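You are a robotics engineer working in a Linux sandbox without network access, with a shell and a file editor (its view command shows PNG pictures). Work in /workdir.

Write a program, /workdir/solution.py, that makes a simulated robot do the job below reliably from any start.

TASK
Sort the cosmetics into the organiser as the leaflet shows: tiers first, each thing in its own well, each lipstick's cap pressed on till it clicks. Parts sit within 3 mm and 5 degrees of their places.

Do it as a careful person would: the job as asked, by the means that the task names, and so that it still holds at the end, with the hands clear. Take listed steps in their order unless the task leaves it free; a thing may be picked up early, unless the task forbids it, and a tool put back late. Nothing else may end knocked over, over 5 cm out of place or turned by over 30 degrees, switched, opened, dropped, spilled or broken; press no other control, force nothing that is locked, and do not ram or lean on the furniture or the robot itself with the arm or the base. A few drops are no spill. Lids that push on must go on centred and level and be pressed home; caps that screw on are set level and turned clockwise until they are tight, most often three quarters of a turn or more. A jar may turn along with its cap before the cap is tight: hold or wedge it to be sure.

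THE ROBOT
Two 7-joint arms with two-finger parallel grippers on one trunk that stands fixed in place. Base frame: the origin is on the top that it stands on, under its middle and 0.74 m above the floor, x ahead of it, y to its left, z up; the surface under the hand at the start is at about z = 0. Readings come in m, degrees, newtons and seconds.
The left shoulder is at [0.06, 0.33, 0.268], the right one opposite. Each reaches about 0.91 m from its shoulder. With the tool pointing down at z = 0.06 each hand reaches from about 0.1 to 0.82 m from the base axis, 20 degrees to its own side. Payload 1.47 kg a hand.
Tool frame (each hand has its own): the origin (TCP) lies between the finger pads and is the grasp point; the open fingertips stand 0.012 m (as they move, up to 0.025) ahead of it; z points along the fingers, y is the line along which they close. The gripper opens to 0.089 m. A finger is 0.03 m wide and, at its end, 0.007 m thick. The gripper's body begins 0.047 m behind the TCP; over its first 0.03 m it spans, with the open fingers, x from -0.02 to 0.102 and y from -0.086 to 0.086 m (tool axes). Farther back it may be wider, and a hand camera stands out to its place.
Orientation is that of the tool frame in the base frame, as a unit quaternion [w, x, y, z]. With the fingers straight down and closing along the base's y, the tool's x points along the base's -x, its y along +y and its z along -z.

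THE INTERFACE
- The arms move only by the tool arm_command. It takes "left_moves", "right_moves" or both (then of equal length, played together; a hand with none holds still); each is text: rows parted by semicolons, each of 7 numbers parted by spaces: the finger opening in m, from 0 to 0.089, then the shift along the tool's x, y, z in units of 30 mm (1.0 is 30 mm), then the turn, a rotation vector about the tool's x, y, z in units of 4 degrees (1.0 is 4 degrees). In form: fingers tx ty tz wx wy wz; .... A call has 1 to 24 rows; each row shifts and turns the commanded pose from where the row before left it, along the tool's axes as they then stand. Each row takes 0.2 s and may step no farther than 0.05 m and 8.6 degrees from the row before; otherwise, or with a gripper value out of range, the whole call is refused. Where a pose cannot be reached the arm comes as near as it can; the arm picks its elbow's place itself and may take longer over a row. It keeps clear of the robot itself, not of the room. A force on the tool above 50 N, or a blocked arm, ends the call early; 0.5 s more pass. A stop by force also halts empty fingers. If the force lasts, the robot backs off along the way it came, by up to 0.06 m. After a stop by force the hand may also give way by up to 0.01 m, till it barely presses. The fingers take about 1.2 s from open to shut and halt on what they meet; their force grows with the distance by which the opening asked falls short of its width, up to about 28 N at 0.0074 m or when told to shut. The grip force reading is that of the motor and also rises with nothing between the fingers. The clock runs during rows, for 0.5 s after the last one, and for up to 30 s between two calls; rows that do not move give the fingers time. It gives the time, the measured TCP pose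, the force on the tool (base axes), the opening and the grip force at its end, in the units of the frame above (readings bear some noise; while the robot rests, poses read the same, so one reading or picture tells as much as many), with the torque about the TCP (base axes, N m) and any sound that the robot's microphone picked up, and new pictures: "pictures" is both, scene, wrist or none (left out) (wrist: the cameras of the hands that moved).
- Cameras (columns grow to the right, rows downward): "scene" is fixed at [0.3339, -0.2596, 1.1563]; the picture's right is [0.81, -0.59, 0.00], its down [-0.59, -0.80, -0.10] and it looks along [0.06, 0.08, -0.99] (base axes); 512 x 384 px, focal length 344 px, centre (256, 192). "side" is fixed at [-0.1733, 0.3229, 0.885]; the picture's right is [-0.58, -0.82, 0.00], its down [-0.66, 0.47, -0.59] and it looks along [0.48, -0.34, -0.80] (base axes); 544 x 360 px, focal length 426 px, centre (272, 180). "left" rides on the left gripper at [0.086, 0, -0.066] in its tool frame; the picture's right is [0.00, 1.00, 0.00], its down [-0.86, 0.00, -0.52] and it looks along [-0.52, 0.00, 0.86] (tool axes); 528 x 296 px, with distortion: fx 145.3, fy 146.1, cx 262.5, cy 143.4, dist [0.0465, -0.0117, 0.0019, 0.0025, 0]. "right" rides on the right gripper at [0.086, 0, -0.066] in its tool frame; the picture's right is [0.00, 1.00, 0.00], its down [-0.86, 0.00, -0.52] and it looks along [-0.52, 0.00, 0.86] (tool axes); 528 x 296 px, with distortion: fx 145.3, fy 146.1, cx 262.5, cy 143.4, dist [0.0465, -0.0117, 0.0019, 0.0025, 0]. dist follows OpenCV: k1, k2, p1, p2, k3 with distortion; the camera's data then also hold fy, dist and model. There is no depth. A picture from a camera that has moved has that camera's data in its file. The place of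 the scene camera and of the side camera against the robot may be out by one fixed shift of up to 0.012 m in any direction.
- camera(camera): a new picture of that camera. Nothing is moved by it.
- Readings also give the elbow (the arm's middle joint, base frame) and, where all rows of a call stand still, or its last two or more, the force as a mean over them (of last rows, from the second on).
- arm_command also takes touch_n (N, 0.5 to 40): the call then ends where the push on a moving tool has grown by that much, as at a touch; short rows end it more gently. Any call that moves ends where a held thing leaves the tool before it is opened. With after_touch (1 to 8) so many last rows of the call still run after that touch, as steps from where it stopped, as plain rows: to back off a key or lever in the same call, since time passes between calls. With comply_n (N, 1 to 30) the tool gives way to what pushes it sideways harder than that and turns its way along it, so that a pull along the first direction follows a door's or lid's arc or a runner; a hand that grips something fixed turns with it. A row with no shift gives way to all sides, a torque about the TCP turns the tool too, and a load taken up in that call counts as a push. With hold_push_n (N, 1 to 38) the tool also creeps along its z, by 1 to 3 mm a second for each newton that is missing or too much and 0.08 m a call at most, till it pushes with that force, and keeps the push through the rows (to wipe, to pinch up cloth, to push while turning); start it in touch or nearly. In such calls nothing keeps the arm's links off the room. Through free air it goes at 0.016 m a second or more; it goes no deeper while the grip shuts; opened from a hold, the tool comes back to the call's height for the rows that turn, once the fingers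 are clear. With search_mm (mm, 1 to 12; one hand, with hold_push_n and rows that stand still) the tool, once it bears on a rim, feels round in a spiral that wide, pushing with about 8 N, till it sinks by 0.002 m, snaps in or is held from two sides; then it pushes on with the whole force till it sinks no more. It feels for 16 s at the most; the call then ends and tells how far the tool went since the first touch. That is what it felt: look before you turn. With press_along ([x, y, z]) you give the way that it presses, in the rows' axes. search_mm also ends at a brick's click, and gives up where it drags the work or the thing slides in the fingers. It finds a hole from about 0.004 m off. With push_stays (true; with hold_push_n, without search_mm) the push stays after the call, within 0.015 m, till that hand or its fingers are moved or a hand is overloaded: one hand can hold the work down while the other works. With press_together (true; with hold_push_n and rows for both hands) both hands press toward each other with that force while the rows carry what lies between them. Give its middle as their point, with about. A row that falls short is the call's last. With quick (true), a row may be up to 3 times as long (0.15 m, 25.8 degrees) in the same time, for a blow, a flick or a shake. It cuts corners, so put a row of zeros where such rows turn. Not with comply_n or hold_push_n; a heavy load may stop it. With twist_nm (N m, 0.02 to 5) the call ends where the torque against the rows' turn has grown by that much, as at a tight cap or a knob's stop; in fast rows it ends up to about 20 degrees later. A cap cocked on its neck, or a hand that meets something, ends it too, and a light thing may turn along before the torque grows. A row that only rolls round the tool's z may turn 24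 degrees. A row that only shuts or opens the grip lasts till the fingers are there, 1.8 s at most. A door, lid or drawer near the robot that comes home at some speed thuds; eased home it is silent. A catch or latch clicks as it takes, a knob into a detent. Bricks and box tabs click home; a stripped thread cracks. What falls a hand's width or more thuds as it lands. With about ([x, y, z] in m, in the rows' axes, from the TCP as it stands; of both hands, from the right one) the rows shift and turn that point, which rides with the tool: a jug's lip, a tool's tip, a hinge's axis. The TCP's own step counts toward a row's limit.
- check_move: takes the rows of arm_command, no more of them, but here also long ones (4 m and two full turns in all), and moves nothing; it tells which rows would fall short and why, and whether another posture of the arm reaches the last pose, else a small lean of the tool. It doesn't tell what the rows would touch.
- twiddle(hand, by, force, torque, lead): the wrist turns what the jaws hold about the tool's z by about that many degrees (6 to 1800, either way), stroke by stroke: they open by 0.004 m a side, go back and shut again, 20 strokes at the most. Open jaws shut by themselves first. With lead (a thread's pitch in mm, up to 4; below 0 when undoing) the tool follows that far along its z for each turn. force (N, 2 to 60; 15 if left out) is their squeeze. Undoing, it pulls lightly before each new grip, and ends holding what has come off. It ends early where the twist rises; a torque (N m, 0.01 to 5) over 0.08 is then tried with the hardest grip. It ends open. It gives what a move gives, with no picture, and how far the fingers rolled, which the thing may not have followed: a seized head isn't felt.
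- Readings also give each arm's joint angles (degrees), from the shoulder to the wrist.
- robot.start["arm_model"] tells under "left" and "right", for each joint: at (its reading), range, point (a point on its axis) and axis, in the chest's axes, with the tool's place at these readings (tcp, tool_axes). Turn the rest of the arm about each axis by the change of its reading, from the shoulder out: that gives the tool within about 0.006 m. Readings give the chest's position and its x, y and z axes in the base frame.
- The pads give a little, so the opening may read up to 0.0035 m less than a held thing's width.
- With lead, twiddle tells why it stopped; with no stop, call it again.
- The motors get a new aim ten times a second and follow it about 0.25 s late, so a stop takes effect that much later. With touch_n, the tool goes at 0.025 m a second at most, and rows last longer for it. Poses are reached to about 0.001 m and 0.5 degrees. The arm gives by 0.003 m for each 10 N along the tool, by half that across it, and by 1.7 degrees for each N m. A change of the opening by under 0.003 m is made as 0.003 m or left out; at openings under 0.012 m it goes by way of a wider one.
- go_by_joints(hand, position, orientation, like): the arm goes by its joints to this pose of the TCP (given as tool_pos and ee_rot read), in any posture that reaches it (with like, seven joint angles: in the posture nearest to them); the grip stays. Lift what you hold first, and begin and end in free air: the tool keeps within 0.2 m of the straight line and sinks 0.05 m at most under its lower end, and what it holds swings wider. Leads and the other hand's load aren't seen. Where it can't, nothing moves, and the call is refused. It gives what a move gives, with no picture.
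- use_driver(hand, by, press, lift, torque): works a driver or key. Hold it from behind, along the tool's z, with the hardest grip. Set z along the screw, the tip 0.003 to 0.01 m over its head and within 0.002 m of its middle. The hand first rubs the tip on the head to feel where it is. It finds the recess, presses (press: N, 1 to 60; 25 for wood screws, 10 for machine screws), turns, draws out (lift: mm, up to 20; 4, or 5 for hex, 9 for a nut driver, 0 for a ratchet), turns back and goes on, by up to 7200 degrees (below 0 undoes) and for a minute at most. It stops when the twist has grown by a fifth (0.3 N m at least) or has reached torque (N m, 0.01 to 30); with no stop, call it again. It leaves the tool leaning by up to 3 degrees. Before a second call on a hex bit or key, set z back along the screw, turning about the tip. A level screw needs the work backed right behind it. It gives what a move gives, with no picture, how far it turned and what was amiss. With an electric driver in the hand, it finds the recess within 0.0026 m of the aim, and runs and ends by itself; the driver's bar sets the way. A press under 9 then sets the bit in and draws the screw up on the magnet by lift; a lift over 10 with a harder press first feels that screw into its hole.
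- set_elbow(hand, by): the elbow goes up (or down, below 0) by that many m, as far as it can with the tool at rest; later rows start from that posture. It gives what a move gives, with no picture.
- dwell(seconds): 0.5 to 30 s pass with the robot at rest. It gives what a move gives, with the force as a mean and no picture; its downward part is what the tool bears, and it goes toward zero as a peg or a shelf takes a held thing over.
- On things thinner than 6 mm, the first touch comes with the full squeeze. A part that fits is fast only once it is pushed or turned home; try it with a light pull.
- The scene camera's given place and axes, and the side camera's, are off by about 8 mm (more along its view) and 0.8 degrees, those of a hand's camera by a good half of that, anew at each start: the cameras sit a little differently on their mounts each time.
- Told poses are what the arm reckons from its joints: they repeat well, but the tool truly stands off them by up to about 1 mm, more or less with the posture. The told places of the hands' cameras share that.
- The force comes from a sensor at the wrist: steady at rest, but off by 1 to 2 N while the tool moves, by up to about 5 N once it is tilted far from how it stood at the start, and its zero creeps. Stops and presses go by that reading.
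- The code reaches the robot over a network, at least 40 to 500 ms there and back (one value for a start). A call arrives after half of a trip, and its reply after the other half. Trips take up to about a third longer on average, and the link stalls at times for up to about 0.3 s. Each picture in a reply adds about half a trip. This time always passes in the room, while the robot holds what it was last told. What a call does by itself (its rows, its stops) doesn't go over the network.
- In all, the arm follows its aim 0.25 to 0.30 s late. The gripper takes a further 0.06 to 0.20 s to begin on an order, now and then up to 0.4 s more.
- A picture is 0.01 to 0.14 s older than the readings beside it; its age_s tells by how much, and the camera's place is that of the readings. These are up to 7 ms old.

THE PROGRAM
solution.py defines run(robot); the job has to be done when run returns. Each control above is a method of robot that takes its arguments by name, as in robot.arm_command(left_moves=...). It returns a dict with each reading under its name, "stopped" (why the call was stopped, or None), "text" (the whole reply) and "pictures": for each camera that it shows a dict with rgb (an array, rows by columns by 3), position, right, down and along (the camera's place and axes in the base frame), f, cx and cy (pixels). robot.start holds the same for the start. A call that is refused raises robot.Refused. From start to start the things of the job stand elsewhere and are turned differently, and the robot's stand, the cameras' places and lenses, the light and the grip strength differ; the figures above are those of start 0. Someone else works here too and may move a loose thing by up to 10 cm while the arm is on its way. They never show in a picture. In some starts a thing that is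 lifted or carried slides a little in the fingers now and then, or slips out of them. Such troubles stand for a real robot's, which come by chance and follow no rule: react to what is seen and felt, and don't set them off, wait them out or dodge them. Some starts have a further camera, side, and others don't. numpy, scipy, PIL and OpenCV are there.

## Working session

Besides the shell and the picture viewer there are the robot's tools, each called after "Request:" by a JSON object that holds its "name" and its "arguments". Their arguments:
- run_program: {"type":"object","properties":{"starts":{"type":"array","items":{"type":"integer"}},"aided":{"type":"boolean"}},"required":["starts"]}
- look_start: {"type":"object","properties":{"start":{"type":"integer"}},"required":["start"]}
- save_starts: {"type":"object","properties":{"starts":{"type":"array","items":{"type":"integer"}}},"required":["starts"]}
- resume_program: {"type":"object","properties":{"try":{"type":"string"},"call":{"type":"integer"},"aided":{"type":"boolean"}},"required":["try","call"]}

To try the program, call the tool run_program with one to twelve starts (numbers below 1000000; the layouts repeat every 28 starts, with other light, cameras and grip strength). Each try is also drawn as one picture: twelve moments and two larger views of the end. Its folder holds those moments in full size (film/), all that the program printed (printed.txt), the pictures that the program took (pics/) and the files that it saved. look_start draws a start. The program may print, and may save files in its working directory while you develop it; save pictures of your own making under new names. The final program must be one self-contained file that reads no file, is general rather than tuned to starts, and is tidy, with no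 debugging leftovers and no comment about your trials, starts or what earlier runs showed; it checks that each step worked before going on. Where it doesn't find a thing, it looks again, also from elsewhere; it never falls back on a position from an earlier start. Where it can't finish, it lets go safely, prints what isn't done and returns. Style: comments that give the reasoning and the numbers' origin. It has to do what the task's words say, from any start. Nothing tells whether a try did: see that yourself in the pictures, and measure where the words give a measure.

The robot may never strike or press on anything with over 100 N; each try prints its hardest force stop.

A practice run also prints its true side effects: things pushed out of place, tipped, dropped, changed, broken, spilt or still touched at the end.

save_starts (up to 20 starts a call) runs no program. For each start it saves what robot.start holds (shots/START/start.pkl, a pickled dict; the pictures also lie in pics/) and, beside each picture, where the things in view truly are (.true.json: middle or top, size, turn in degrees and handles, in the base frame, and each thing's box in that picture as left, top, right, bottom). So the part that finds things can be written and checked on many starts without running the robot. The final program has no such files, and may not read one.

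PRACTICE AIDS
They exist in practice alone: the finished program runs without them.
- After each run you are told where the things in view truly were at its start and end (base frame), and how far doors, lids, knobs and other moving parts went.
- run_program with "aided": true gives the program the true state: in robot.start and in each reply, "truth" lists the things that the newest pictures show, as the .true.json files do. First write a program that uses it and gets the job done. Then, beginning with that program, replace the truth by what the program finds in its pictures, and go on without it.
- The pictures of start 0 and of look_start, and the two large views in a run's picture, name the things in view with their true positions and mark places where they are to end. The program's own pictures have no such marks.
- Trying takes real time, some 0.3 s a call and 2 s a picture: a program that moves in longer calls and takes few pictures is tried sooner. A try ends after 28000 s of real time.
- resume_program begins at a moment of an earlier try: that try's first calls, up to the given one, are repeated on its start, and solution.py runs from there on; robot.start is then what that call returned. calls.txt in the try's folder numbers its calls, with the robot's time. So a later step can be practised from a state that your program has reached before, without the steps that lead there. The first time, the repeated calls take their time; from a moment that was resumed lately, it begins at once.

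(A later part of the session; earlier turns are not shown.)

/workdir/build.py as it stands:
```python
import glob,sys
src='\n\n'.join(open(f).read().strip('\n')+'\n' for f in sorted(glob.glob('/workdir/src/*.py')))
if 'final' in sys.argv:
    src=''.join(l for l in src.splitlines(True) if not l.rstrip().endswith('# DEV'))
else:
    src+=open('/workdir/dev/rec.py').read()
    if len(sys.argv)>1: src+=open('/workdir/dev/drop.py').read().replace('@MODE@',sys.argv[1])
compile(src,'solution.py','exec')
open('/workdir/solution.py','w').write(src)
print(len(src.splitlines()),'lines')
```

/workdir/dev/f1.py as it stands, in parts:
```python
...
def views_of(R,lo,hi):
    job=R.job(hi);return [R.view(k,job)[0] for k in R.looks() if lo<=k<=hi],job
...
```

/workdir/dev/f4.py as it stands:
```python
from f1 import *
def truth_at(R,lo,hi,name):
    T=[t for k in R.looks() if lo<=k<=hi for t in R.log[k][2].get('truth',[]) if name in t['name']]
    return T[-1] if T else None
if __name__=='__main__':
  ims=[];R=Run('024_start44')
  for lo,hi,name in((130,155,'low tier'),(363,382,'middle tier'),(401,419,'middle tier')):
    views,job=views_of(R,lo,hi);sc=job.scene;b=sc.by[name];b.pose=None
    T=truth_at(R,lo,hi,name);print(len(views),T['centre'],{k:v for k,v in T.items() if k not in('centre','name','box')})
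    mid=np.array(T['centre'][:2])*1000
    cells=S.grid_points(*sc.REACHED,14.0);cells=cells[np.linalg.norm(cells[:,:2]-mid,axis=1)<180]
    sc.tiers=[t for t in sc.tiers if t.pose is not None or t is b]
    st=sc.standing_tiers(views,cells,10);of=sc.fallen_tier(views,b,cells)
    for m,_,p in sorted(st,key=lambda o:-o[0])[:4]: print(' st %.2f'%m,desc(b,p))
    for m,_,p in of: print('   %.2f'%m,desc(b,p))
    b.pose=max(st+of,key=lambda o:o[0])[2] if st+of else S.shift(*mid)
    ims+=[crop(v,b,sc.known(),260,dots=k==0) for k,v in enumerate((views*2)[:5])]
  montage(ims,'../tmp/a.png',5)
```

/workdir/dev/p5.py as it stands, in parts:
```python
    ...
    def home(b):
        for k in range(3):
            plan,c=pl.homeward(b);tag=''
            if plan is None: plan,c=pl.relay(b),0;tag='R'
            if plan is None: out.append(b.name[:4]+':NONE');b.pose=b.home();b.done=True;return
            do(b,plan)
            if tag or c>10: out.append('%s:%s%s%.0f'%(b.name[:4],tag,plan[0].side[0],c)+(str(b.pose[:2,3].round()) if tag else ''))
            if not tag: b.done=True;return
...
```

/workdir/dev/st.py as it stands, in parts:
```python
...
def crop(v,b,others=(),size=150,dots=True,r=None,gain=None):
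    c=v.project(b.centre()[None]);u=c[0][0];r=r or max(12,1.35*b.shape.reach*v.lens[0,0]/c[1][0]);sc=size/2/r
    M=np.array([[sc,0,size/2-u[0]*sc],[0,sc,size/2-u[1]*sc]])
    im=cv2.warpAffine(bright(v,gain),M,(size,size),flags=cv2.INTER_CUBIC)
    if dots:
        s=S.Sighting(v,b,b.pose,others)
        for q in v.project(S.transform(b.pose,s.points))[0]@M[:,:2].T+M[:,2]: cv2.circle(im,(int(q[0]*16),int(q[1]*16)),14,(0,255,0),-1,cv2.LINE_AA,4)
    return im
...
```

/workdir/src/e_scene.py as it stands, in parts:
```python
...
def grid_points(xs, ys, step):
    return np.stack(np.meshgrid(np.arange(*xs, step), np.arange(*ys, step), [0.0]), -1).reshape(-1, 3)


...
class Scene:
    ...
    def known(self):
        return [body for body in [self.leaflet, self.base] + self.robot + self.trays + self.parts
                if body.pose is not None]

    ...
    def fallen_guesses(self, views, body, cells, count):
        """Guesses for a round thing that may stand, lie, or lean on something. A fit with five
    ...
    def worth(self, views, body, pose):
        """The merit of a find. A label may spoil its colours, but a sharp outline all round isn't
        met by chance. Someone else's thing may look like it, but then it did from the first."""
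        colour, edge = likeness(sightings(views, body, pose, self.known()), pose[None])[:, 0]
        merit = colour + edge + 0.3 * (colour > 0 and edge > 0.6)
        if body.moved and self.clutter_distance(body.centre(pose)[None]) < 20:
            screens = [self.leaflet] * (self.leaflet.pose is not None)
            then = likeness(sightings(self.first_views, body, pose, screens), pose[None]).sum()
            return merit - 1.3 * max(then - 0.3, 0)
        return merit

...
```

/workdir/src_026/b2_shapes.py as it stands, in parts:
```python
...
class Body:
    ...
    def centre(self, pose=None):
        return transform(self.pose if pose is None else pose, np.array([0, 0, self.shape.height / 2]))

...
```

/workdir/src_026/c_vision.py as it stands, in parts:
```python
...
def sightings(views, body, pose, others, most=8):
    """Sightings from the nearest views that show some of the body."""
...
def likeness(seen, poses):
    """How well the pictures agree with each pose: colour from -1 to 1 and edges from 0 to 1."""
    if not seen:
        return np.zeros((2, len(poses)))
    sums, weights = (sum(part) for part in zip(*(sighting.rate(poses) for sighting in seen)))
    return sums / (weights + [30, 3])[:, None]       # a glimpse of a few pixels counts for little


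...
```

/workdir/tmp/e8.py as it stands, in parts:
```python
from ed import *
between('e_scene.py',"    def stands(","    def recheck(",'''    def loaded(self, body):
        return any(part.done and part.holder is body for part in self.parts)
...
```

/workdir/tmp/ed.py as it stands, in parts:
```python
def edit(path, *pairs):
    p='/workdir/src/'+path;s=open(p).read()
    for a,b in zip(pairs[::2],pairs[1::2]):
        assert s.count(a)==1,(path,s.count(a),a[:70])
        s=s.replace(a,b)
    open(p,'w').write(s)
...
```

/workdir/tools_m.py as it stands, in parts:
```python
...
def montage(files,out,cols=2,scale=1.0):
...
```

View /workdir/runs/027_start73/film.png

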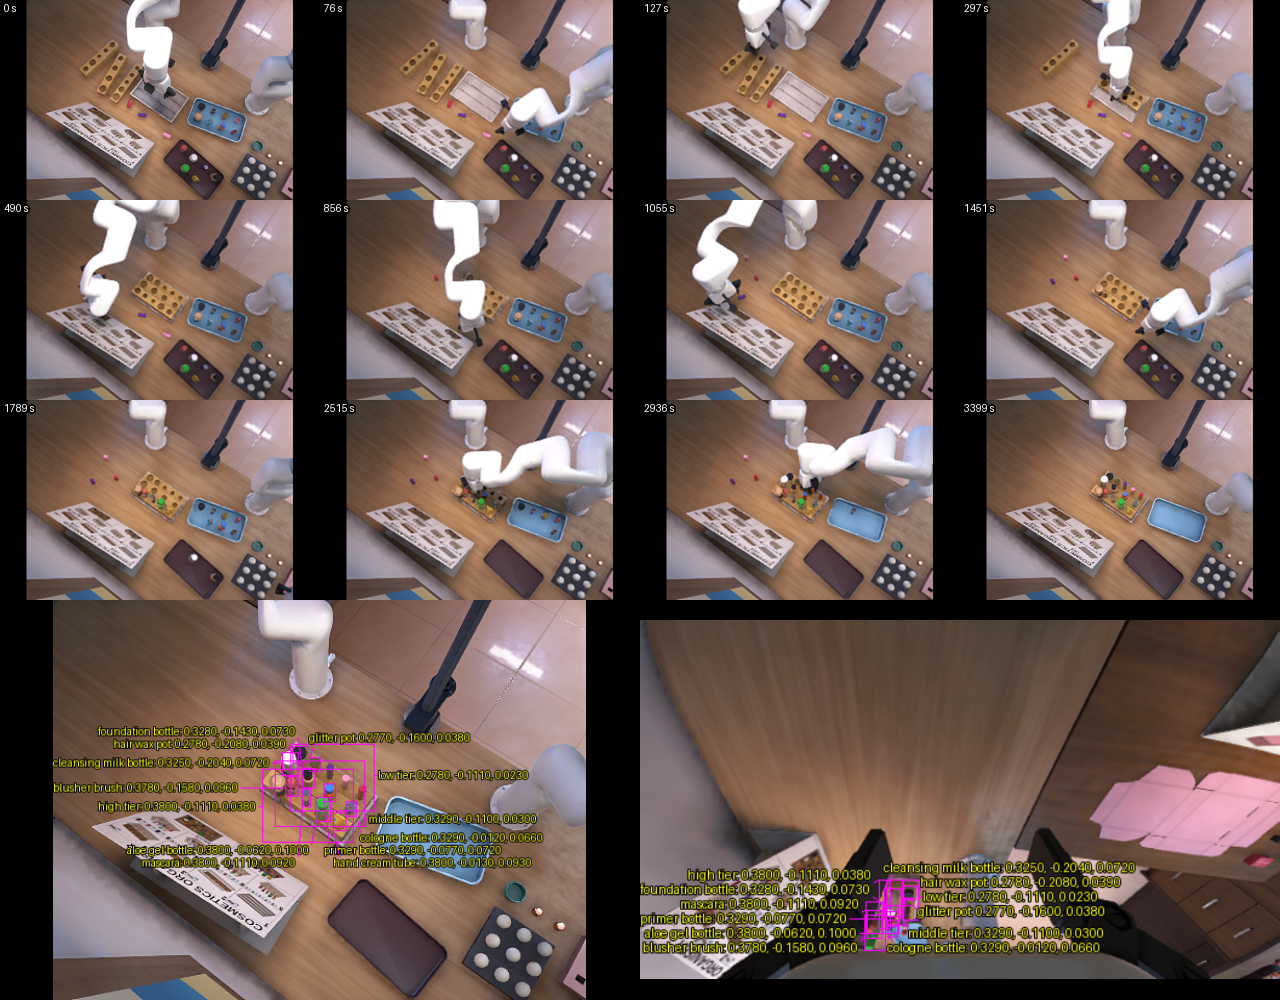

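```bash
cd /workdir/dev; sed -e "s/^for run,lo,hi,name,tn,mid in .*/for run,lo,hi,name,tn,mid in [('027_start73',589,620,'kabuki','kabuki',(389,-160)),('027_start73',1167,1195,'kabuki','kabuki',(389,-160))]:/" g5.py > g7.py; OMP_NUM_THREADS=1 python3 g7.py | cut -c1-100
```

```text
kabuki 8 None
   0.64 [ 384. -190.  106.] [0. 0. 1.] [-0.06  0.7 ] 8 True [312.] [-0.73  0.17]
   0.64 [ 384. -190.  106.] [0. 0. 1.] [-0.07  0.7 ] 8 True [312.] [-0.73  0.17]
   0.53 [ 385. -190.  108.] [0.   0.01 1.  ] [-0.08  0.73] 8 True [311.] [-0.73  0.18]
   0.52 [ 385. -190.  108.] [0.   0.01 1.  ] [-0.09  0.73] 8 True [311.] [-0.73  0.18]
kabuki 5 None
   0.57 [ 396. -183.  106.] [0. 0. 1.] [-0.1   0.67] 5 True [300.] [-0.74  0.19]
   0.56 [ 396. -183.  106.] [0. 0. 1.] [-0.11  0.66] 5 True [300.] [-0.74  0.19]
   0.45 [ 396. -183.  107.] [0.02 0.   1.  ] [-0.1   0.67] 5 True [300.] [-0.74  0.19]
   0.45 [ 396. -183.  107.] [0.02 0.   1.  ] [-0.1   0.67] 5 True [300.] [-0.74  0.19]
```

View /workdir/tmp/a.png

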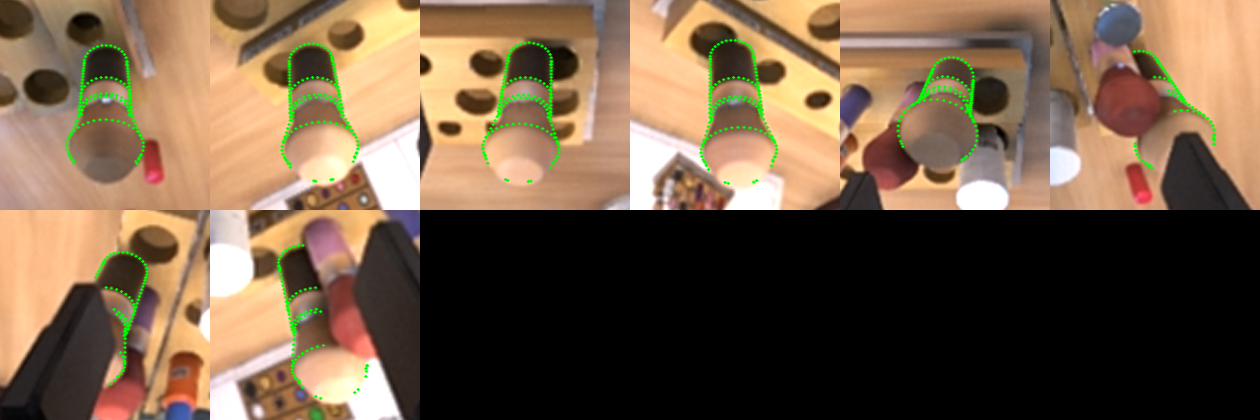

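```bash
cd /workdir/tmp; python3 - <<'E'
from ed import *
edit('e_scene.py',"0.3 * (colour > 0 and edge > 0.6)","0.3 * (colour > -0.2 and edge > 0.6)")
E
cd ..; python3 build.py; cd dev; export OMP_NUM_THREADS=1; cat sv2.py | head -30; (python3 sv2.py 026_start52 026_start53 026_start55 > ../tmp/o1.txt 2>&1 &  python3 sv2.py 026_start71 026_start72 027_start50 > ../tmp/o2.txt 2>&1; wait); cat ../tmp/o1.txt ../tmp/o2.txt | cut -c1-220; cd ..; python3 build.py all; cp -r src src_028
```

```text
2388 lines
# offline survey on a logged run, keeping the clutter maps
from st import *
import time
for run in sys.argv[1:]:
    log=load_log(run);rb=Rb();rb.start=log[0][2];job=S.Job(rb);sc=job.scene
    first=min(int(l.split()[0]) for l in open(ROOT+'runs/%s/notes.txt'%run) if ' mount ' in l)
    V=[]
    for k,(n,kw,r) in enumerate(log[:first+1]):
        if k and isinstance(r,dict) and ({'left','right'}&set(r['pictures'])):
            a=[a for a in job.arms if a.side in r['pictures']][0];a.reply=r;V.append(S.View(a))
    job.sweep=lambda:list(V);job.park=lambda a:None
    S.note=lambda *a:None
    t=time.time();job.survey()
    pickle.dump(dict(pose={b.name:b.pose for b in sc.known()},arms={a.side:(a.mount,a.tint) for a in job.arms}),open('../tmp/sv_%s.pkl'%run,'wb'))
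    pickle.dump((sc.clutter,sc.patch_room,sc.tall_room,sc.wall),open('../tmp/cl_%s.pkl'%run,'wb'))
    print(run,len(V),'t%.0f'%(time.time()-t),'missing',[b.name for b in sc.parts if b.pose is None],'wall',sc.wall,flush=True)
026_start52 20 t67 missing [] wall 780.0
026_start53 20 t98 missing [] wall 780.0
026_start55 20 t83 missing [] wall 732.0
026_start71 20 t92 missing [] wall 780.0
026_start72 20 t78 missing [] wall 780.0
027_start50 20 t91 missing [] wall 780.0
2448 lines
```

Request:
{"name": "run_program", "arguments": {"starts": [50,57,58,59,60,61], "aided": true}}

```text
start 50: the program ran to its end; ended at 3517 s after 1817 calls; force stops 0; side effects: none; picture: runs/028_start50/film.png
truly, at the start (base frame, m): low tier middle [0.38, -0.442, 0.013], turned 4.0 degrees; lipstick middle [0.204, 0.168, 0.038], turned -75.0 degrees; lipstick middle [0.142, 0.151, 0.038], turned -75.0 degrees; lipstick middle [0.176, 0.028, 0.038], turned -75.0 degrees; glitter pot middle [0.159, 0.09, 0.022], turned -75.0 degrees; hair wax pot middle [0.193, -0.034, 0.023], turned -75.0 degrees; middle tier middle [0.269, -0.551, 0.02], turned 4.0 degrees; cologne bottle middle [0.238, 0.045, 0.039], turned -75.0 degrees; primer bottle middle [0.221, 0.107, 0.045], turned -75.0 degrees; foundation bottle middle [0.503, 0.185, 0.047], turned -95.0 degrees; cleansing milk bottle middle [0.493, 0.058, 0.046], turned -95.0 degrees; high tier middle [0.312, -0.713, 0.028], turned -142.0 degrees; hand cream tube middle [0.562, 0.116, 0.053], turned -95.0 degrees; aloe gel bottle middle [0.557, 0.053, 0.06], turned -95.0 degrees; mascara middle [0.498, 0.122, 0.052], turned -95.0 degrees; blusher brush middle [0.488, -0.006, 0.055], turned -95.0 degrees
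truly, at the end (base frame, m): low tier middle [0.277, -0.26, 0.023], turned -90.0 degrees; lipstick middle [0.277, -0.162, 0.054], turned -88.0 degrees; lipstick middle [0.277, -0.21, 0.054], turned -90.0 degrees; lipstick middle [0.276, -0.26, 0.054], turned 153.0 degrees; glitter pot middle [0.276, -0.309, 0.038], turned -92.0 degrees; hair wax pot middle [0.276, -0.358, 0.039], turned 42.0 degrees; middle tier middle [0.328, -0.26, 0.03], turned -90.0 degrees; cologne bottle middle [0.185, -0.031, 0.016], turned -126.0 degrees; primer bottle middle [0.133, -0.29, 0.014], turned 53.0 degrees; foundation bottle middle [0.328, -0.293, 0.073], turned -91.0 degrees; cleansing milk bottle middle [0.328, -0.358, 0.072], turned -97.0 degrees; high tier middle [0.379, -0.26, 0.038], turned -90.0 degrees; hand cream tube middle [0.379, -0.161, 0.093], turned -91.0 degrees; aloe gel bottle middle [0.379, -0.211, 0.1], turned 98.0 degrees; mascara middle [0.379, -0.259, 0.092], turned -91.0 degrees; blusher brush middle [0.379, -0.308, 0.095], turned -90.0 degrees
the middle tier has slipped out of the fingers
the red cap has slipped out of the fingers
the purple cap has slipped out of the fingers
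the aloe has slipped out of the fingers
the cologne has slipped out of the fingers
the fingers can't get at the cologne
the primer has slipped out of the fingers
the fingers can't get at the primer
the milk has slipped out of the fingers
the fingers can't get at the cologne
the fingers can't get at the primer
the purple lipstick has slipped out of the fingers
the left elbow stays where it is: it found no way there; nothing moved
not done: cologne, primer

start 57: the program ran to its end; ended at 3688 s after 1896 calls; force stops 0; side effects: none; picture: runs/028_start57/film.png
truly, at the start (base frame, m): low tier middle [0.376, -0.259, 0.013], turned 0.0 degrees; lipstick middle [0.322, 0.375, 0.038], turned -104.0 degrees; lipstick middle [0.26, 0.39, 0.038], turned -104.0 degrees; lipstick middle [0.229, 0.266, 0.038], turned -104.0 degrees; glitter pot middle [0.244, 0.328, 0.022], turned -104.0 degrees; hair wax pot middle [0.213, 0.204, 0.023], turned -104.0 degrees; middle tier middle [0.381, -0.324, 0.02], turned 1.0 degrees; cologne bottle middle [0.291, 0.25, 0.039], turned -104.0 degrees; primer bottle middle [0.307, 0.312, 0.045], turned -104.0 degrees; foundation bottle middle [0.453, 0.345, 0.047], turned -85.0 degrees; cleansing milk bottle middle [0.465, 0.218, 0.046], turned -85.0 degrees; high tier middle [0.404, -0.426, 0.028], turned 164.0 degrees; hand cream tube middle [0.523, 0.288, 0.053], turned -85.0 degrees; aloe gel bottle middle [0.529, 0.224, 0.06], turned -85.0 degrees; mascara middle [0.459, 0.282, 0.052], turned -85.0 degrees; blusher brush middle [0.471, 0.154, 0.055], turned -85.0 degrees
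truly, at the end (base frame, m): low tier middle [0.276, -0.059, 0.023], turned -90.0 degrees; lipstick middle [0.276, -0.01, 0.054], turned 75.0 degrees; lipstick middle [0.276, -0.059, 0.054], turned -90.0 degrees; glitter pot middle [0.276, -0.108, 0.038], turned 61.0 degrees; hair wax pot middle [0.277, -0.157, 0.039], turned -89.0 degrees; middle tier middle [0.328, -0.059, 0.03], turned -90.0 degrees; cologne bottle middle [0.328, 0.04, 0.066], turned 10.0 degrees; primer bottle middle [0.328, -0.026, 0.072], turned -89.0 degrees; foundation bottle middle [0.328, -0.092, 0.073], turned -90.0 degrees; cleansing milk bottle middle [0.328, -0.157, 0.072], turned 33.0 degrees; high tier middle [0.378, -0.059, 0.038], turned -90.0 degrees; hand cream tube middle [0.377, 0.039, 0.093], turned -89.0 degrees; aloe gel bottle middle [0.378, -0.01, 0.1], turned -92.0 degrees; mascara middle [0.378, -0.059, 0.092], turned -87.0 degrees; blusher brush middle [0.378, -0.108, 0.095], turned -80.0 degrees; kabuki brush middle [0.469, -0.218, 0.017], turned -101.0 degrees
the high tier has slipped out of the fingers
the pink cap has slipped out of the fingers
the purple cap has slipped out of the fingers
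the purple cap isn't where it was
the kabuki has slipped out of the fingers
the kabuki isn't to be seen
the mascara has slipped out of the fingers
the blusher has slipped out of the fingers
the kabuki isn't to be seen
the cologne has slipped out of the fingers
the milk has slipped out of the fingers
the glitter has slipped out of the fingers
the fingers can't get at the glitter
not done: kabuki

start 58: the program ran to its end; ended at 5003 s after 2569 calls; force stops 0; side effects: none; picture: runs/028_start58/film.png
truly, at the start (base frame, m): low tier middle [0.367, -0.459, 0.013], turned -5.0 degrees; lipstick middle [0.22, 0.172, 0.038], turned -66.0 degrees; lipstick middle [0.162, 0.146, 0.038], turned -66.0 degrees; lipstick middle [0.215, 0.029, 0.038], turned -66.0 degrees; glitter pot middle [0.189, 0.087, 0.022], turned -66.0 degrees; hair wax pot middle [0.242, -0.029, 0.023], turned -66.0 degrees; middle tier middle [0.374, -0.577, 0.02], turned 13.0 degrees; cologne bottle middle [0.273, 0.056, 0.039], turned -66.0 degrees; primer bottle middle [0.247, 0.114, 0.045], turned -66.0 degrees; foundation bottle middle [0.489, 0.142, 0.047], turned -70.0 degrees; cleansing milk bottle middle [0.532, 0.022, 0.046], turned -70.0 degrees; high tier middle [0.286, -0.729, 0.028], turned -17.0 degrees; hand cream tube middle [0.571, 0.104, 0.053], turned -70.0 degrees; aloe gel bottle middle [0.593, 0.044, 0.06], turned -70.0 degrees; mascara middle [0.511, 0.082, 0.052], turned -70.0 degrees; blusher brush middle [0.554, -0.038, 0.055], turned -70.0 degrees
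truly, at the end (base frame, m): low tier middle [0.277, -0.259, 0.023], turned -90.0 degrees; lipstick middle [0.277, -0.161, 0.054], turned -90.0 degrees; lipstick middle [0.277, -0.211, 0.054], turned -15.0 degrees; lipstick middle [0.277, -0.259, 0.054], turned -76.0 degrees; glitter pot middle [0.277, -0.308, 0.038], turned -91.0 degrees; hair wax pot middle [0.277, -0.358, 0.039], turned -90.0 degrees; middle tier middle [0.329, -0.26, 0.03], turned -90.0 degrees; cologne bottle middle [0.329, -0.162, 0.066], turned 22.0 degrees; primer bottle middle [0.329, -0.226, 0.072], turned -91.0 degrees; foundation bottle middle [0.439, -0.502, 0.016], turned -1.0 degrees; cleansing milk bottle middle [0.328, -0.358, 0.072], turned -77.0 degrees; high tier middle [0.379, -0.26, 0.038], turned -90.0 degrees; hand cream tube middle [0.38, -0.161, 0.093], turned -91.0 degrees; aloe gel bottle middle [0.38, -0.211, 0.1], turned -90.0 degrees; mascara middle [0.379, -0.26, 0.092], turned -91.0 degrees; blusher brush middle [0.379, -0.309, 0.095], turned -91.0 degrees
the red cap has slipped out of the fingers
the pink cap has slipped out of the fingers
the pink cap isn't to be seen
the purple cap has slipped out of the fingers
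the pink cap isn't to be seen
the cologne has slipped out of the fingers
the cologne has slipped out of the fingers
the cologne has slipped out of the fingers
the cologne has slipped out of the fingers
the milk has slipped out of the fingers
the foundation has slipped out of the fingers
the foundation has slipped out of the fingers
the foundation has slipped out of the fingers
the foundation isn't to be seen
the foundation isn't to be seen
the pink lipstick has slipped out of the fingers
something is in the way of the pink lipstick
the pink lipstick has slipped out of the fingers
the purple lipstick has slipped out of the fingers
the pink cap isn't to be seen
the pink cap isn't to be seen
one view is left out: the left arm didn't get there: None
not done: foundation, pink cap

start 59: the program ran to its end; ended at 2654 s after 1432 calls; force stops 0; side effects: none; picture: runs/028_start59/film.png
truly, at the start (base frame, m): low tier middle [0.385, -0.366, 0.013], turned 6.0 degrees; lipstick middle [0.233, 0.249, 0.038], turned -78.0 degrees; lipstick middle [0.17, 0.236, 0.038], turned -78.0 degrees; lipstick middle [0.197, 0.111, 0.038], turned -78.0 degrees; glitter pot middle [0.183, 0.173, 0.022], turned -78.0 degrees; hair wax pot middle [0.21, 0.048, 0.023], turned -78.0 degrees; middle tier middle [0.302, -0.449, 0.02], turned 3.0 degrees; cologne bottle middle [0.259, 0.124, 0.039], turned -78.0 degrees; primer bottle middle [0.246, 0.186, 0.045], turned -78.0 degrees; foundation bottle middle [0.454, 0.294, 0.047], turned -90.0 degrees; cleansing milk bottle middle [0.454, 0.166, 0.046], turned -90.0 degrees; high tier middle [0.418, -0.566, 0.028], turned -158.0 degrees; hand cream tube middle [0.518, 0.23, 0.053], turned -90.0 degrees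; aloe gel bottle middle [0.518, 0.166, 0.06], turned -90.0 degrees; mascara middle [0.454, 0.23, 0.052], turned -90.0 degrees; blusher brush middle [0.454, 0.102, 0.055], turned -90.0 degrees
truly, at the end (base frame, m): low tier middle [0.277, -0.16, 0.023], turned -90.0 degrees; lipstick middle [0.277, -0.062, 0.054], turned -92.0 degrees; lipstick middle [0.277, -0.111, 0.054], turned -92.0 degrees; lipstick middle [0.277, -0.16, 0.054], turned -89.0 degrees; glitter pot middle [0.277, -0.21, 0.038], turned -90.0 degrees; hair wax pot middle [0.276, -0.258, 0.039], turned -81.0 degrees; middle tier middle [0.328, -0.16, 0.03], turned -90.0 degrees; cologne bottle middle [0.329, -0.062, 0.066], turned -91.0 degrees; primer bottle middle [0.329, -0.127, 0.072], turned -90.0 degrees; foundation bottle middle [0.329, -0.193, 0.073], turned -90.0 degrees; cleansing milk bottle middle [0.329, -0.258, 0.072], turned -4.0 degrees; high tier middle [0.379, -0.159, 0.038], turned -90.0 degrees; hand cream tube middle [0.379, -0.061, 0.093], turned -94.0 degrees; aloe gel bottle middle [0.379, -0.11, 0.1], turned -89.0 degrees; mascara middle [0.38, -0.16, 0.092], turned 177.0 degrees; blusher brush middle [0.379, -0.208, 0.095], turned -89.0 degrees
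the high tier has slipped out of the fingers
the red cap has slipped out of the fingers
the mascara has slipped out of the fingers
the tube has slipped out of the fingers
the blusher has slipped out of the fingers
the milk has slipped out of the fingers
the purple cap has slipped out of the fingers
all is in its place

start 60: the program ran to its end; ended at 2856 s after 1525 calls; force stops 0; side effects: none; picture: runs/028_start60/film.png
truly, at the start (base frame, m): low tier middle [0.413, -0.478, 0.013], turned -2.0 degrees; lipstick middle [0.271, 0.142, 0.038], turned -107.0 degrees; lipstick middle [0.21, 0.161, 0.038], turned -107.0 degrees; lipstick middle [0.173, 0.039, 0.038], turned -107.0 degrees; glitter pot middle [0.191, 0.1, 0.022], turned -107.0 degrees; hair wax pot middle [0.154, -0.023, 0.023], turned -107.0 degrees; middle tier middle [0.412, -0.569, 0.02], turned 12.0 degrees; cologne bottle middle [0.234, 0.02, 0.039], turned -107.0 degrees; primer bottle middle [0.253, 0.081, 0.045], turned -107.0 degrees; foundation bottle middle [0.459, 0.142, 0.047], turned -76.0 degrees; cleansing milk bottle middle [0.491, 0.018, 0.046], turned -76.0 degrees; high tier middle [0.328, -0.685, 0.028], turned -177.0 degrees; hand cream tube middle [0.537, 0.096, 0.053], turned -76.0 degrees; aloe gel bottle middle [0.553, 0.034, 0.06], turned -76.0 degrees; mascara middle [0.475, 0.08, 0.052], turned -76.0 degrees; blusher brush middle [0.507, -0.044, 0.055], turned -76.0 degrees
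truly, at the end (base frame, m): low tier middle [0.277, -0.26, 0.023], turned -90.0 degrees; lipstick middle [0.277, -0.162, 0.054], turned -91.0 degrees; lipstick middle [0.277, -0.211, 0.054], turned -91.0 degrees; lipstick middle [0.277, -0.261, 0.054], turned -89.0 degrees; glitter pot middle [0.277, -0.309, 0.038], turned -90.0 degrees; hair wax pot middle [0.277, -0.359, 0.039], turned -178.0 degrees; middle tier middle [0.329, -0.26, 0.03], turned -90.0 degrees; cologne bottle middle [0.329, -0.162, 0.066], turned -87.0 degrees; primer bottle middle [0.329, -0.227, 0.072], turned -89.0 degrees; foundation bottle middle [0.329, -0.292, 0.073], turned -91.0 degrees; cleansing milk bottle middle [0.328, -0.358, 0.072], turned -90.0 degrees; high tier middle [0.38, -0.26, 0.038], turned -90.0 degrees; hand cream tube middle [0.379, -0.162, 0.093], turned -89.0 degrees; aloe gel bottle middle [0.38, -0.211, 0.1], turned -92.0 degrees; mascara middle [0.38, -0.26, 0.092], turned -164.0 degrees; blusher brush middle [0.38, -0.309, 0.095], turned -89.0 degrees
the low tier has slipped out of the fingers
the high tier has slipped out of the fingers
the red cap has slipped out of the fingers
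the pink cap has slipped out of the fingers
the mascara has slipped out of the fingers
the cologne has slipped out of the fingers
the wax has slipped out of the fingers
the purple cap has slipped out of the fingers
the fingers can't get at the purple cap
the fingers can't get at the purple cap
one view is left out: the left arm didn't get there: None
not done: purple cap

start 61: the program ran to its end; ended at 3844 s after 1809 calls; force stops 0; side effects: none; picture: runs/028_start61/film.png
truly, at the start (base frame, m): low tier middle [0.37, -0.202, 0.013], turned 0.0 degrees; lipstick middle [0.352, 0.411, 0.038], turned -97.0 degrees; lipstick middle [0.289, 0.419, 0.038], turned -97.0 degrees; lipstick middle [0.272, 0.292, 0.038], turned -97.0 degrees; glitter pot middle [0.281, 0.356, 0.022], turned -97.0 degrees; hair wax pot middle [0.264, 0.229, 0.023], turned -97.0 degrees; middle tier middle [0.399, -0.275, 0.02], turned -5.0 degrees; cologne bottle middle [0.336, 0.284, 0.039], turned -97.0 degrees; primer bottle middle [0.344, 0.347, 0.045], turned -97.0 degrees; foundation bottle middle [0.489, 0.392, 0.047], turned -88.0 degrees; cleansing milk bottle middle [0.494, 0.264, 0.046], turned -88.0 degrees; high tier middle [0.47, -0.412, 0.028], turned 171.0 degrees; hand cream tube middle [0.555, 0.331, 0.053], turned -88.0 degrees; aloe gel bottle middle [0.557, 0.267, 0.06], turned -88.0 degrees; mascara middle [0.491, 0.328, 0.052], turned -88.0 degrees; blusher brush middle [0.496, 0.2, 0.055], turned -88.0 degrees
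truly, at the end (base frame, m): low tier middle [0.277, -0.009, 0.023], turned -90.0 degrees; lipstick middle [0.276, 0.089, 0.054], turned -91.0 degrees; lipstick middle [0.276, 0.04, 0.054], turned -100.0 degrees; lipstick middle [0.276, -0.009, 0.054], turned -94.0 degrees; glitter pot middle [0.276, -0.058, 0.038], turned -90.0 degrees; hair wax pot middle [0.276, -0.107, 0.039], turned -95.0 degrees; middle tier middle [0.328, -0.01, 0.03], turned -90.0 degrees; cologne bottle middle [0.328, 0.087, 0.066], turned -90.0 degrees; primer bottle middle [0.328, 0.023, 0.072], turned 87.0 degrees; foundation bottle middle [0.575, 0.4, 0.025], turned 161.0 degrees; cleansing milk bottle middle [0.329, -0.108, 0.072], turned -90.0 degrees; high tier middle [0.379, -0.01, 0.038], turned -90.0 degrees; hand cream tube middle [0.38, 0.089, 0.093], turned -90.0 degrees; aloe gel bottle middle [0.38, 0.039, 0.1], turned -89.0 degrees; mascara middle [0.38, -0.01, 0.092], turned -90.0 degrees; blusher brush middle [0.379, -0.058, 0.095], turned -122.0 degrees
the middle tier has slipped out of the fingers
the red cap has slipped out of the fingers
the pink cap has slipped out of the fingers
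the kabuki has slipped out of the fingers
the kabuki isn't to be seen
the blusher has slipped out of the fingers
the kabuki isn't to be seen
the primer has slipped out of the fingers
the foundation has slipped out of the fingers
the fingers can't get at the foundation
the fingers can't get at the foundation
the pink lipstick has slipped out of the fingers
the pink lipstick has slipped out of the fingers
the purple lipstick has slipped out of the fingers
the pink cap has slipped out of the fingers
not done: kabuki, foundation
```

```bash
cd /workdir; for x in 57:kabuki 58:foundation "58:pink cap" 61:kabuki; do r=${x%%:*}; n=${x#*:}; grep -E "DROP $n|TROUBLE the $n|at home. $n|found $n" runs/028_start$r/notes.txt | cut -c1-70 | tail -7 | tr '\n' '|'; echo; done; for x in 50:cologne 50:primer "60:purple cap" 61:foundation; do r=${x%%:*}; n=${x#*:}; grep -E "DROP $n|get at the $n|found $n|draw $n" runs/028_start$r/notes.txt | cut -c1-90 | tail -5 | tr '\n' '|'; echo; done; grep -h "PLAN draw\|touch" runs/028*/notes.txt runs/027*/notes.txt| cut -c1-100; grep -n "def views_of" -A8 dev/f1.py
```

```text
778 at home? kabuki -.09 4.2|816 at home? kabuki .03 6.5|887 at home? kabuki -.01 4.2|1024 at home? kabuki -.10 4.1|1076 at home? kabuki .09 4.3|1276 at home? kabuki .05 5.4|1276 found kabuki 1.10 [468 -218 17.6] [-.98 .19 .06] 169|
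1742 at home? foundation -.03 1.21|1849 at home? foundation -.01 1.41|1999 at home? foundation .00 .00|2059 at home? foundation -.04 6.1|2223 at home? foundation -.05 3.5|2382 at home? foundation -.02 3.3|2547 at home? foundation -.02 1.98|
101 found pink cap 1.31 [457 -346 10.5] [.33 .95 .00] 70.9|434 DROP pink cap [458 -344 145] [476 -459 166]|434 TROUBLE the pink cap has slipped out of the fingers|2223 at home? pink cap .12 3.6|2382 at home? pink cap .23 3.6|2547 at home? pink cap .22 1.49|
966 at home? kabuki .14 6.3|1058 at home? kabuki .00 .00|1227 at home? kabuki -.12 1.44|1404 at home? kabuki .00 .00|1450 at home? kabuki .00 .00|1608 at home? kabuki .22 2.13|1692 at home? kabuki .19 2.37|
853 DROP cologne [239 45.0 210] [301 -53.2 252]|995 found cologne 1.02 [202 -5.5 15.5] [.83 -.55 .00] -33.6|995 TROUBLE the fingers can't get at the cologne|1306 TROUBLE the fingers can't get at the cologne|1509 found cologne .99 [185 -32.5 15.5] [.82 -.58 .00] -35.4|
101 found primer 1.39 [220 106 45.0] [.00 .00 1.00] .00|1030 DROP primer [336 -122 215] [335 -179 262]|1168 found primer 1.28 [133 -291 14.0] [.80 -.61 .00] -37.2|1168 TROUBLE the fingers can't get at the primer|1307 TROUBLE the fingers can't get at the primer|
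102 found purple cap 1.22 [449 -284 10.5] [-.77 -.64 .00] -141|1449 DROP purple cap [309 -342 196] [305 -300 223]|1478 found purple cap 1.53 [303 -342 63.6] [.15 .96 -.23] 172|1504 TROUBLE the fingers can't get at the purple cap|1505 TROUBLE the fingers can't get at the purple cap|
101 found foundation 1.20 [489 392 47.0] [.00 .00 1.00] .00|1199 DROP foundation [488 392 47.0] [487 393 248]|1227 found foundation 1.18 [576 400 20.0] [.23 .97 .00] 76.9|1227 TROUBLE the fingers can't get at the foundation|1228 TROUBLE the fingers can't get at the foundation|
1509 PLAN draw purple lipstick right [147 59.9 48.4] [13.5 3.9 .00]
1521 touch [-.23 .72 -.46]
1526 PLAN draw purple lipstick right [155 62.9 48.4] [13.5 3.8 .00]
1536 touch [-.35 -.03 -.46]
1076 PLAN draw cologne right [304 127 49.4] [21.1 -15.1 .00]
1087 touch [-.15 .49 -.36]
711 PLAN draw mascara right [557 -266 43.4] [-25.9 -1.77 -.00]
722 touch [.46 -.09 -.26]
1342 PLAN draw red lipstick right [334 104 45.4] [.99 14.0 .00]
1369 touch [-.35 .39 -.06]
3:def views_of(R,lo,hi):
4-    job=R.job(hi);return [R.view(k,job)[0] for k in R.looks() if lo<=k<=hi],job
5-def desc(b,p): return '%s z-axis %s x-heading %.0f'%(b.centre(p).round(0),p[:3,2].round(2),S.heading(p[:3,0]))
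6-CASES=[('023_start40',133,152,'low tier',(280,-73)),('023_start40',481,503,'low tier',(280,-73)),('023_start40',504,523,'high tier',(323,-542)),('021_start42',114,135,None,None)]
7-if __name__=='__main__':
8-  ims=[];RR={}
9-  for run,lo,hi,name,mid in CASES[:3]:
10-    R=RR.get(run) or RR.setdefault(run,Run(run));views,job=views_of(R,lo,hi);sc=job.scene;b=sc.by[name];b.pose=None
11-    cells=S.grid_points(*sc.REACHED,14.0);cells=cells[np.linalg.norm(cells[:,:2]-mid,axis=1)<180]
```

```bash
cd /workdir; for x in 57:kabuki 58:foundation 61:kabuki "58:pink cap"; do r=${x%%:*}; n=${x#*:}; grep -E "DROP $n" runs/028_start$r/notes.txt | tail -1; done; cd dev; cat > g8.py <<'E'
from f4 import *
import re
ims=[]
for run,name in [('028_start57','kabuki'),('028_start58','foundation'),('028_start61','kabuki')]:
    R=Run(run);N=open(ROOT+'runs/%s/notes.txt'%run).read();lo=int(re.findall(r'^(\d+) DROP '+name,N,re.M)[-1]);ends=[int(k) for k in re.findall(r'^(\d+) at home. '+name,N,re.M) if int(k)>lo][:2]
    T=truth_at(R,lo+1,ends[1]+300,name);print(run,name,lo,ends,T and (T['centre'],T['tilt'],T['yaw']))
    if not T: continue
    for a,z in ((lo,ends[0]),(ends[0]+1,ends[1])):
        views,job=views_of(R,a,z);sc=job.scene;b=sc.by[name];b.pose=None;b.moved=False;c=np.array(T['centre'])*1000
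        cells=S.grid_points(*sc.REACHED,5.0);d=np.linalg.norm(cells[:,:2]-c[:2],axis=1)
        for rad in (15,180):
            g=sorted(sc.fallen_guesses(views,b,cells[d<rad],4),key=lambda g:-g[0]);m,p=g[0];seen=S.sightings(views,b,p,sc.known())
            print('   ',len(views),rad,'%.2f'%m,b.centre(p).round(0),p[:3,2].round(2),S.likeness(seen,p[None])[:,0].round(2),len(seen),flush=True)
            if rad==15: b.pose=p;ims+=[crop(v.view,b,sc.known(),210) for v in seen[:2]];b.pose=None
montage(ims,'../tmp/a.png',6)
E
OMP_NUM_THREADS=1 python3 g8.py
```

```text
658 DROP kabuki [274 189 175] [369 12.7 182]
1490 DROP foundation [488 143 217] [475 -83.3 261]
529 DROP kabuki [378 -107 175] [379 -107 134]
434 DROP pink cap [458 -344 145] [476 -459 166]
028_start57 kabuki 658 [677, 778] None
028_start58 foundation 1490 [1519, 1566] ([0.438, -0.502, 0.016], 90, -1.0)Traceback (most recent call last):
  File "/workdir/dev/g8.py", line 12, in <module>
    g=sorted(sc.fallen_guesses(views,b,cells[d<rad],4),key=lambda g:-g[0]);m,p=g[0];seen=S.sightings(views,b,p,sc.known())
                                                                               ~^^^
IndexError: list index out of range
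```

View /workdir/tmp/a.png

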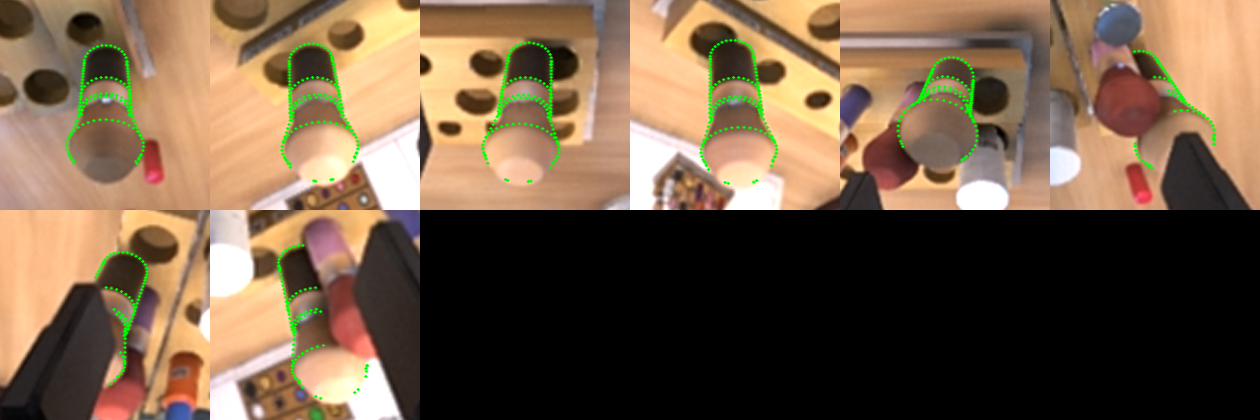

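```bash
cd /workdir/dev; cat > g8.py <<'E'
from f4 import *
import re
ims=[]
for run,name,c in [('028_start57','kabuki',(469,-218)),('028_start58','foundation',(438,-502))]:
    R=Run(run);N=open(ROOT+'runs/%s/notes.txt'%run).read();lo=int(re.findall(r'^(\d+) DROP '+name,N,re.M)[-1]);ends=[int(k) for k in re.findall(r'^(\d+) at home. '+name,N,re.M) if int(k)>lo]
    print(run,name,lo,ends)
    for a,z in list(zip([lo]+ends,ends))[:5]:
        views,job=views_of(R,max(a+1,z-110),z);sc=job.scene;b=sc.by[name];b.pose=None;b.moved=False
        if len(views)<15: continue
        cells=S.grid_points(*sc.REACHED,5.0);d=np.linalg.norm(cells[:,:2]-c,axis=1)
        for rad in (15,2000):
            g=sorted(sc.fallen_guesses(views,b,cells[d<rad],4),key=lambda g:-g[0])
            if not g: continue
            m,p=g[0];seen=S.sightings(views,b,p,sc.known())
            print('   ',z,len(views),rad,'%.2f'%m,b.centre(p).round(0),p[:3,2].round(2),S.likeness(seen,p[None])[:,0].round(2),len(seen),flush=True)
            if rad==15: b.pose=p;ims+=[crop(v.view,b,sc.known(),160) for v in seen[:2]];b.pose=None
import glob
for r in ('028_start61','028_start58','028_start60'):
    im=cv2.imread(sorted(glob.glob(ROOT+'runs/%s/film/*.png'%r))[-1]);cv2.imwrite('../tmp/%s.png'%r,im);print(im.shape)
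montage(ims,'../tmp/a.png',8)
E
OMP_NUM_THREADS=1 python3 g8.py; python3 -c "
import cv2,numpy as np
a=cv2.imread('../tmp/a.png');b=np.hstack([cv2.resize(cv2.imread('../tmp/028_start%d.png'%r),(640,480)) for r in (61,58)])
a=np.pad(a,((0,0),(0,1280-a.shape[1]),(0,0)));cv2.imwrite('../tmp/b.png',np.vstack([a,b]))"
```

```text
028_start57 kabuki 658 [677, 778, 816, 887, 1024, 1076, 1276]
    778 20 15 0.61 [ 467. -218.   18.] [-0.98  0.2   0.06] [0.02 0.59] 8
    778 20 2000 0.83 [380. 606.  18.] [0.06 1.   0.06] [0.43 0.4 ] 6
    887 15 15 0.68 [ 468. -218.   18.] [-0.98  0.18  0.06] [0.12 0.56] 7
    887 15 2000 0.61 [44. -3. 42.] [ 0.  0. -1.] [0.36 0.26] 8
    1024 21 15 0.55 [ 467. -218.   18.] [-0.98  0.17  0.06] [-0.02  0.57] 8
    1024 21 2000 0.85 [382. 607.  18.] [0.03 1.   0.06] [0.44 0.42] 6
028_start58 foundation 1490 [1519, 1566, 1634, 1742, 1849, 1999, 2059, 2223, 2382, 2547]
    1742 20 15 0.79 [ 437. -504.   16.] [-0.03 -1.    0.  ] [-0.13  0.62] 8
    1742 20 2000 0.66 [35. 22. 43.] [0. 0. 1.] [0.18 0.47] 6
    1849 20 15 0.79 [ 437. -504.   16.] [-0.01 -1.    0.  ] [-0.14  0.63] 8
    1849 20 2000 0.58 [42.  1. 43.] [0. 0. 1.] [0.24 0.34] 6
(400, 640, 3)
(400, 640, 3)
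(400, 640, 3)
```

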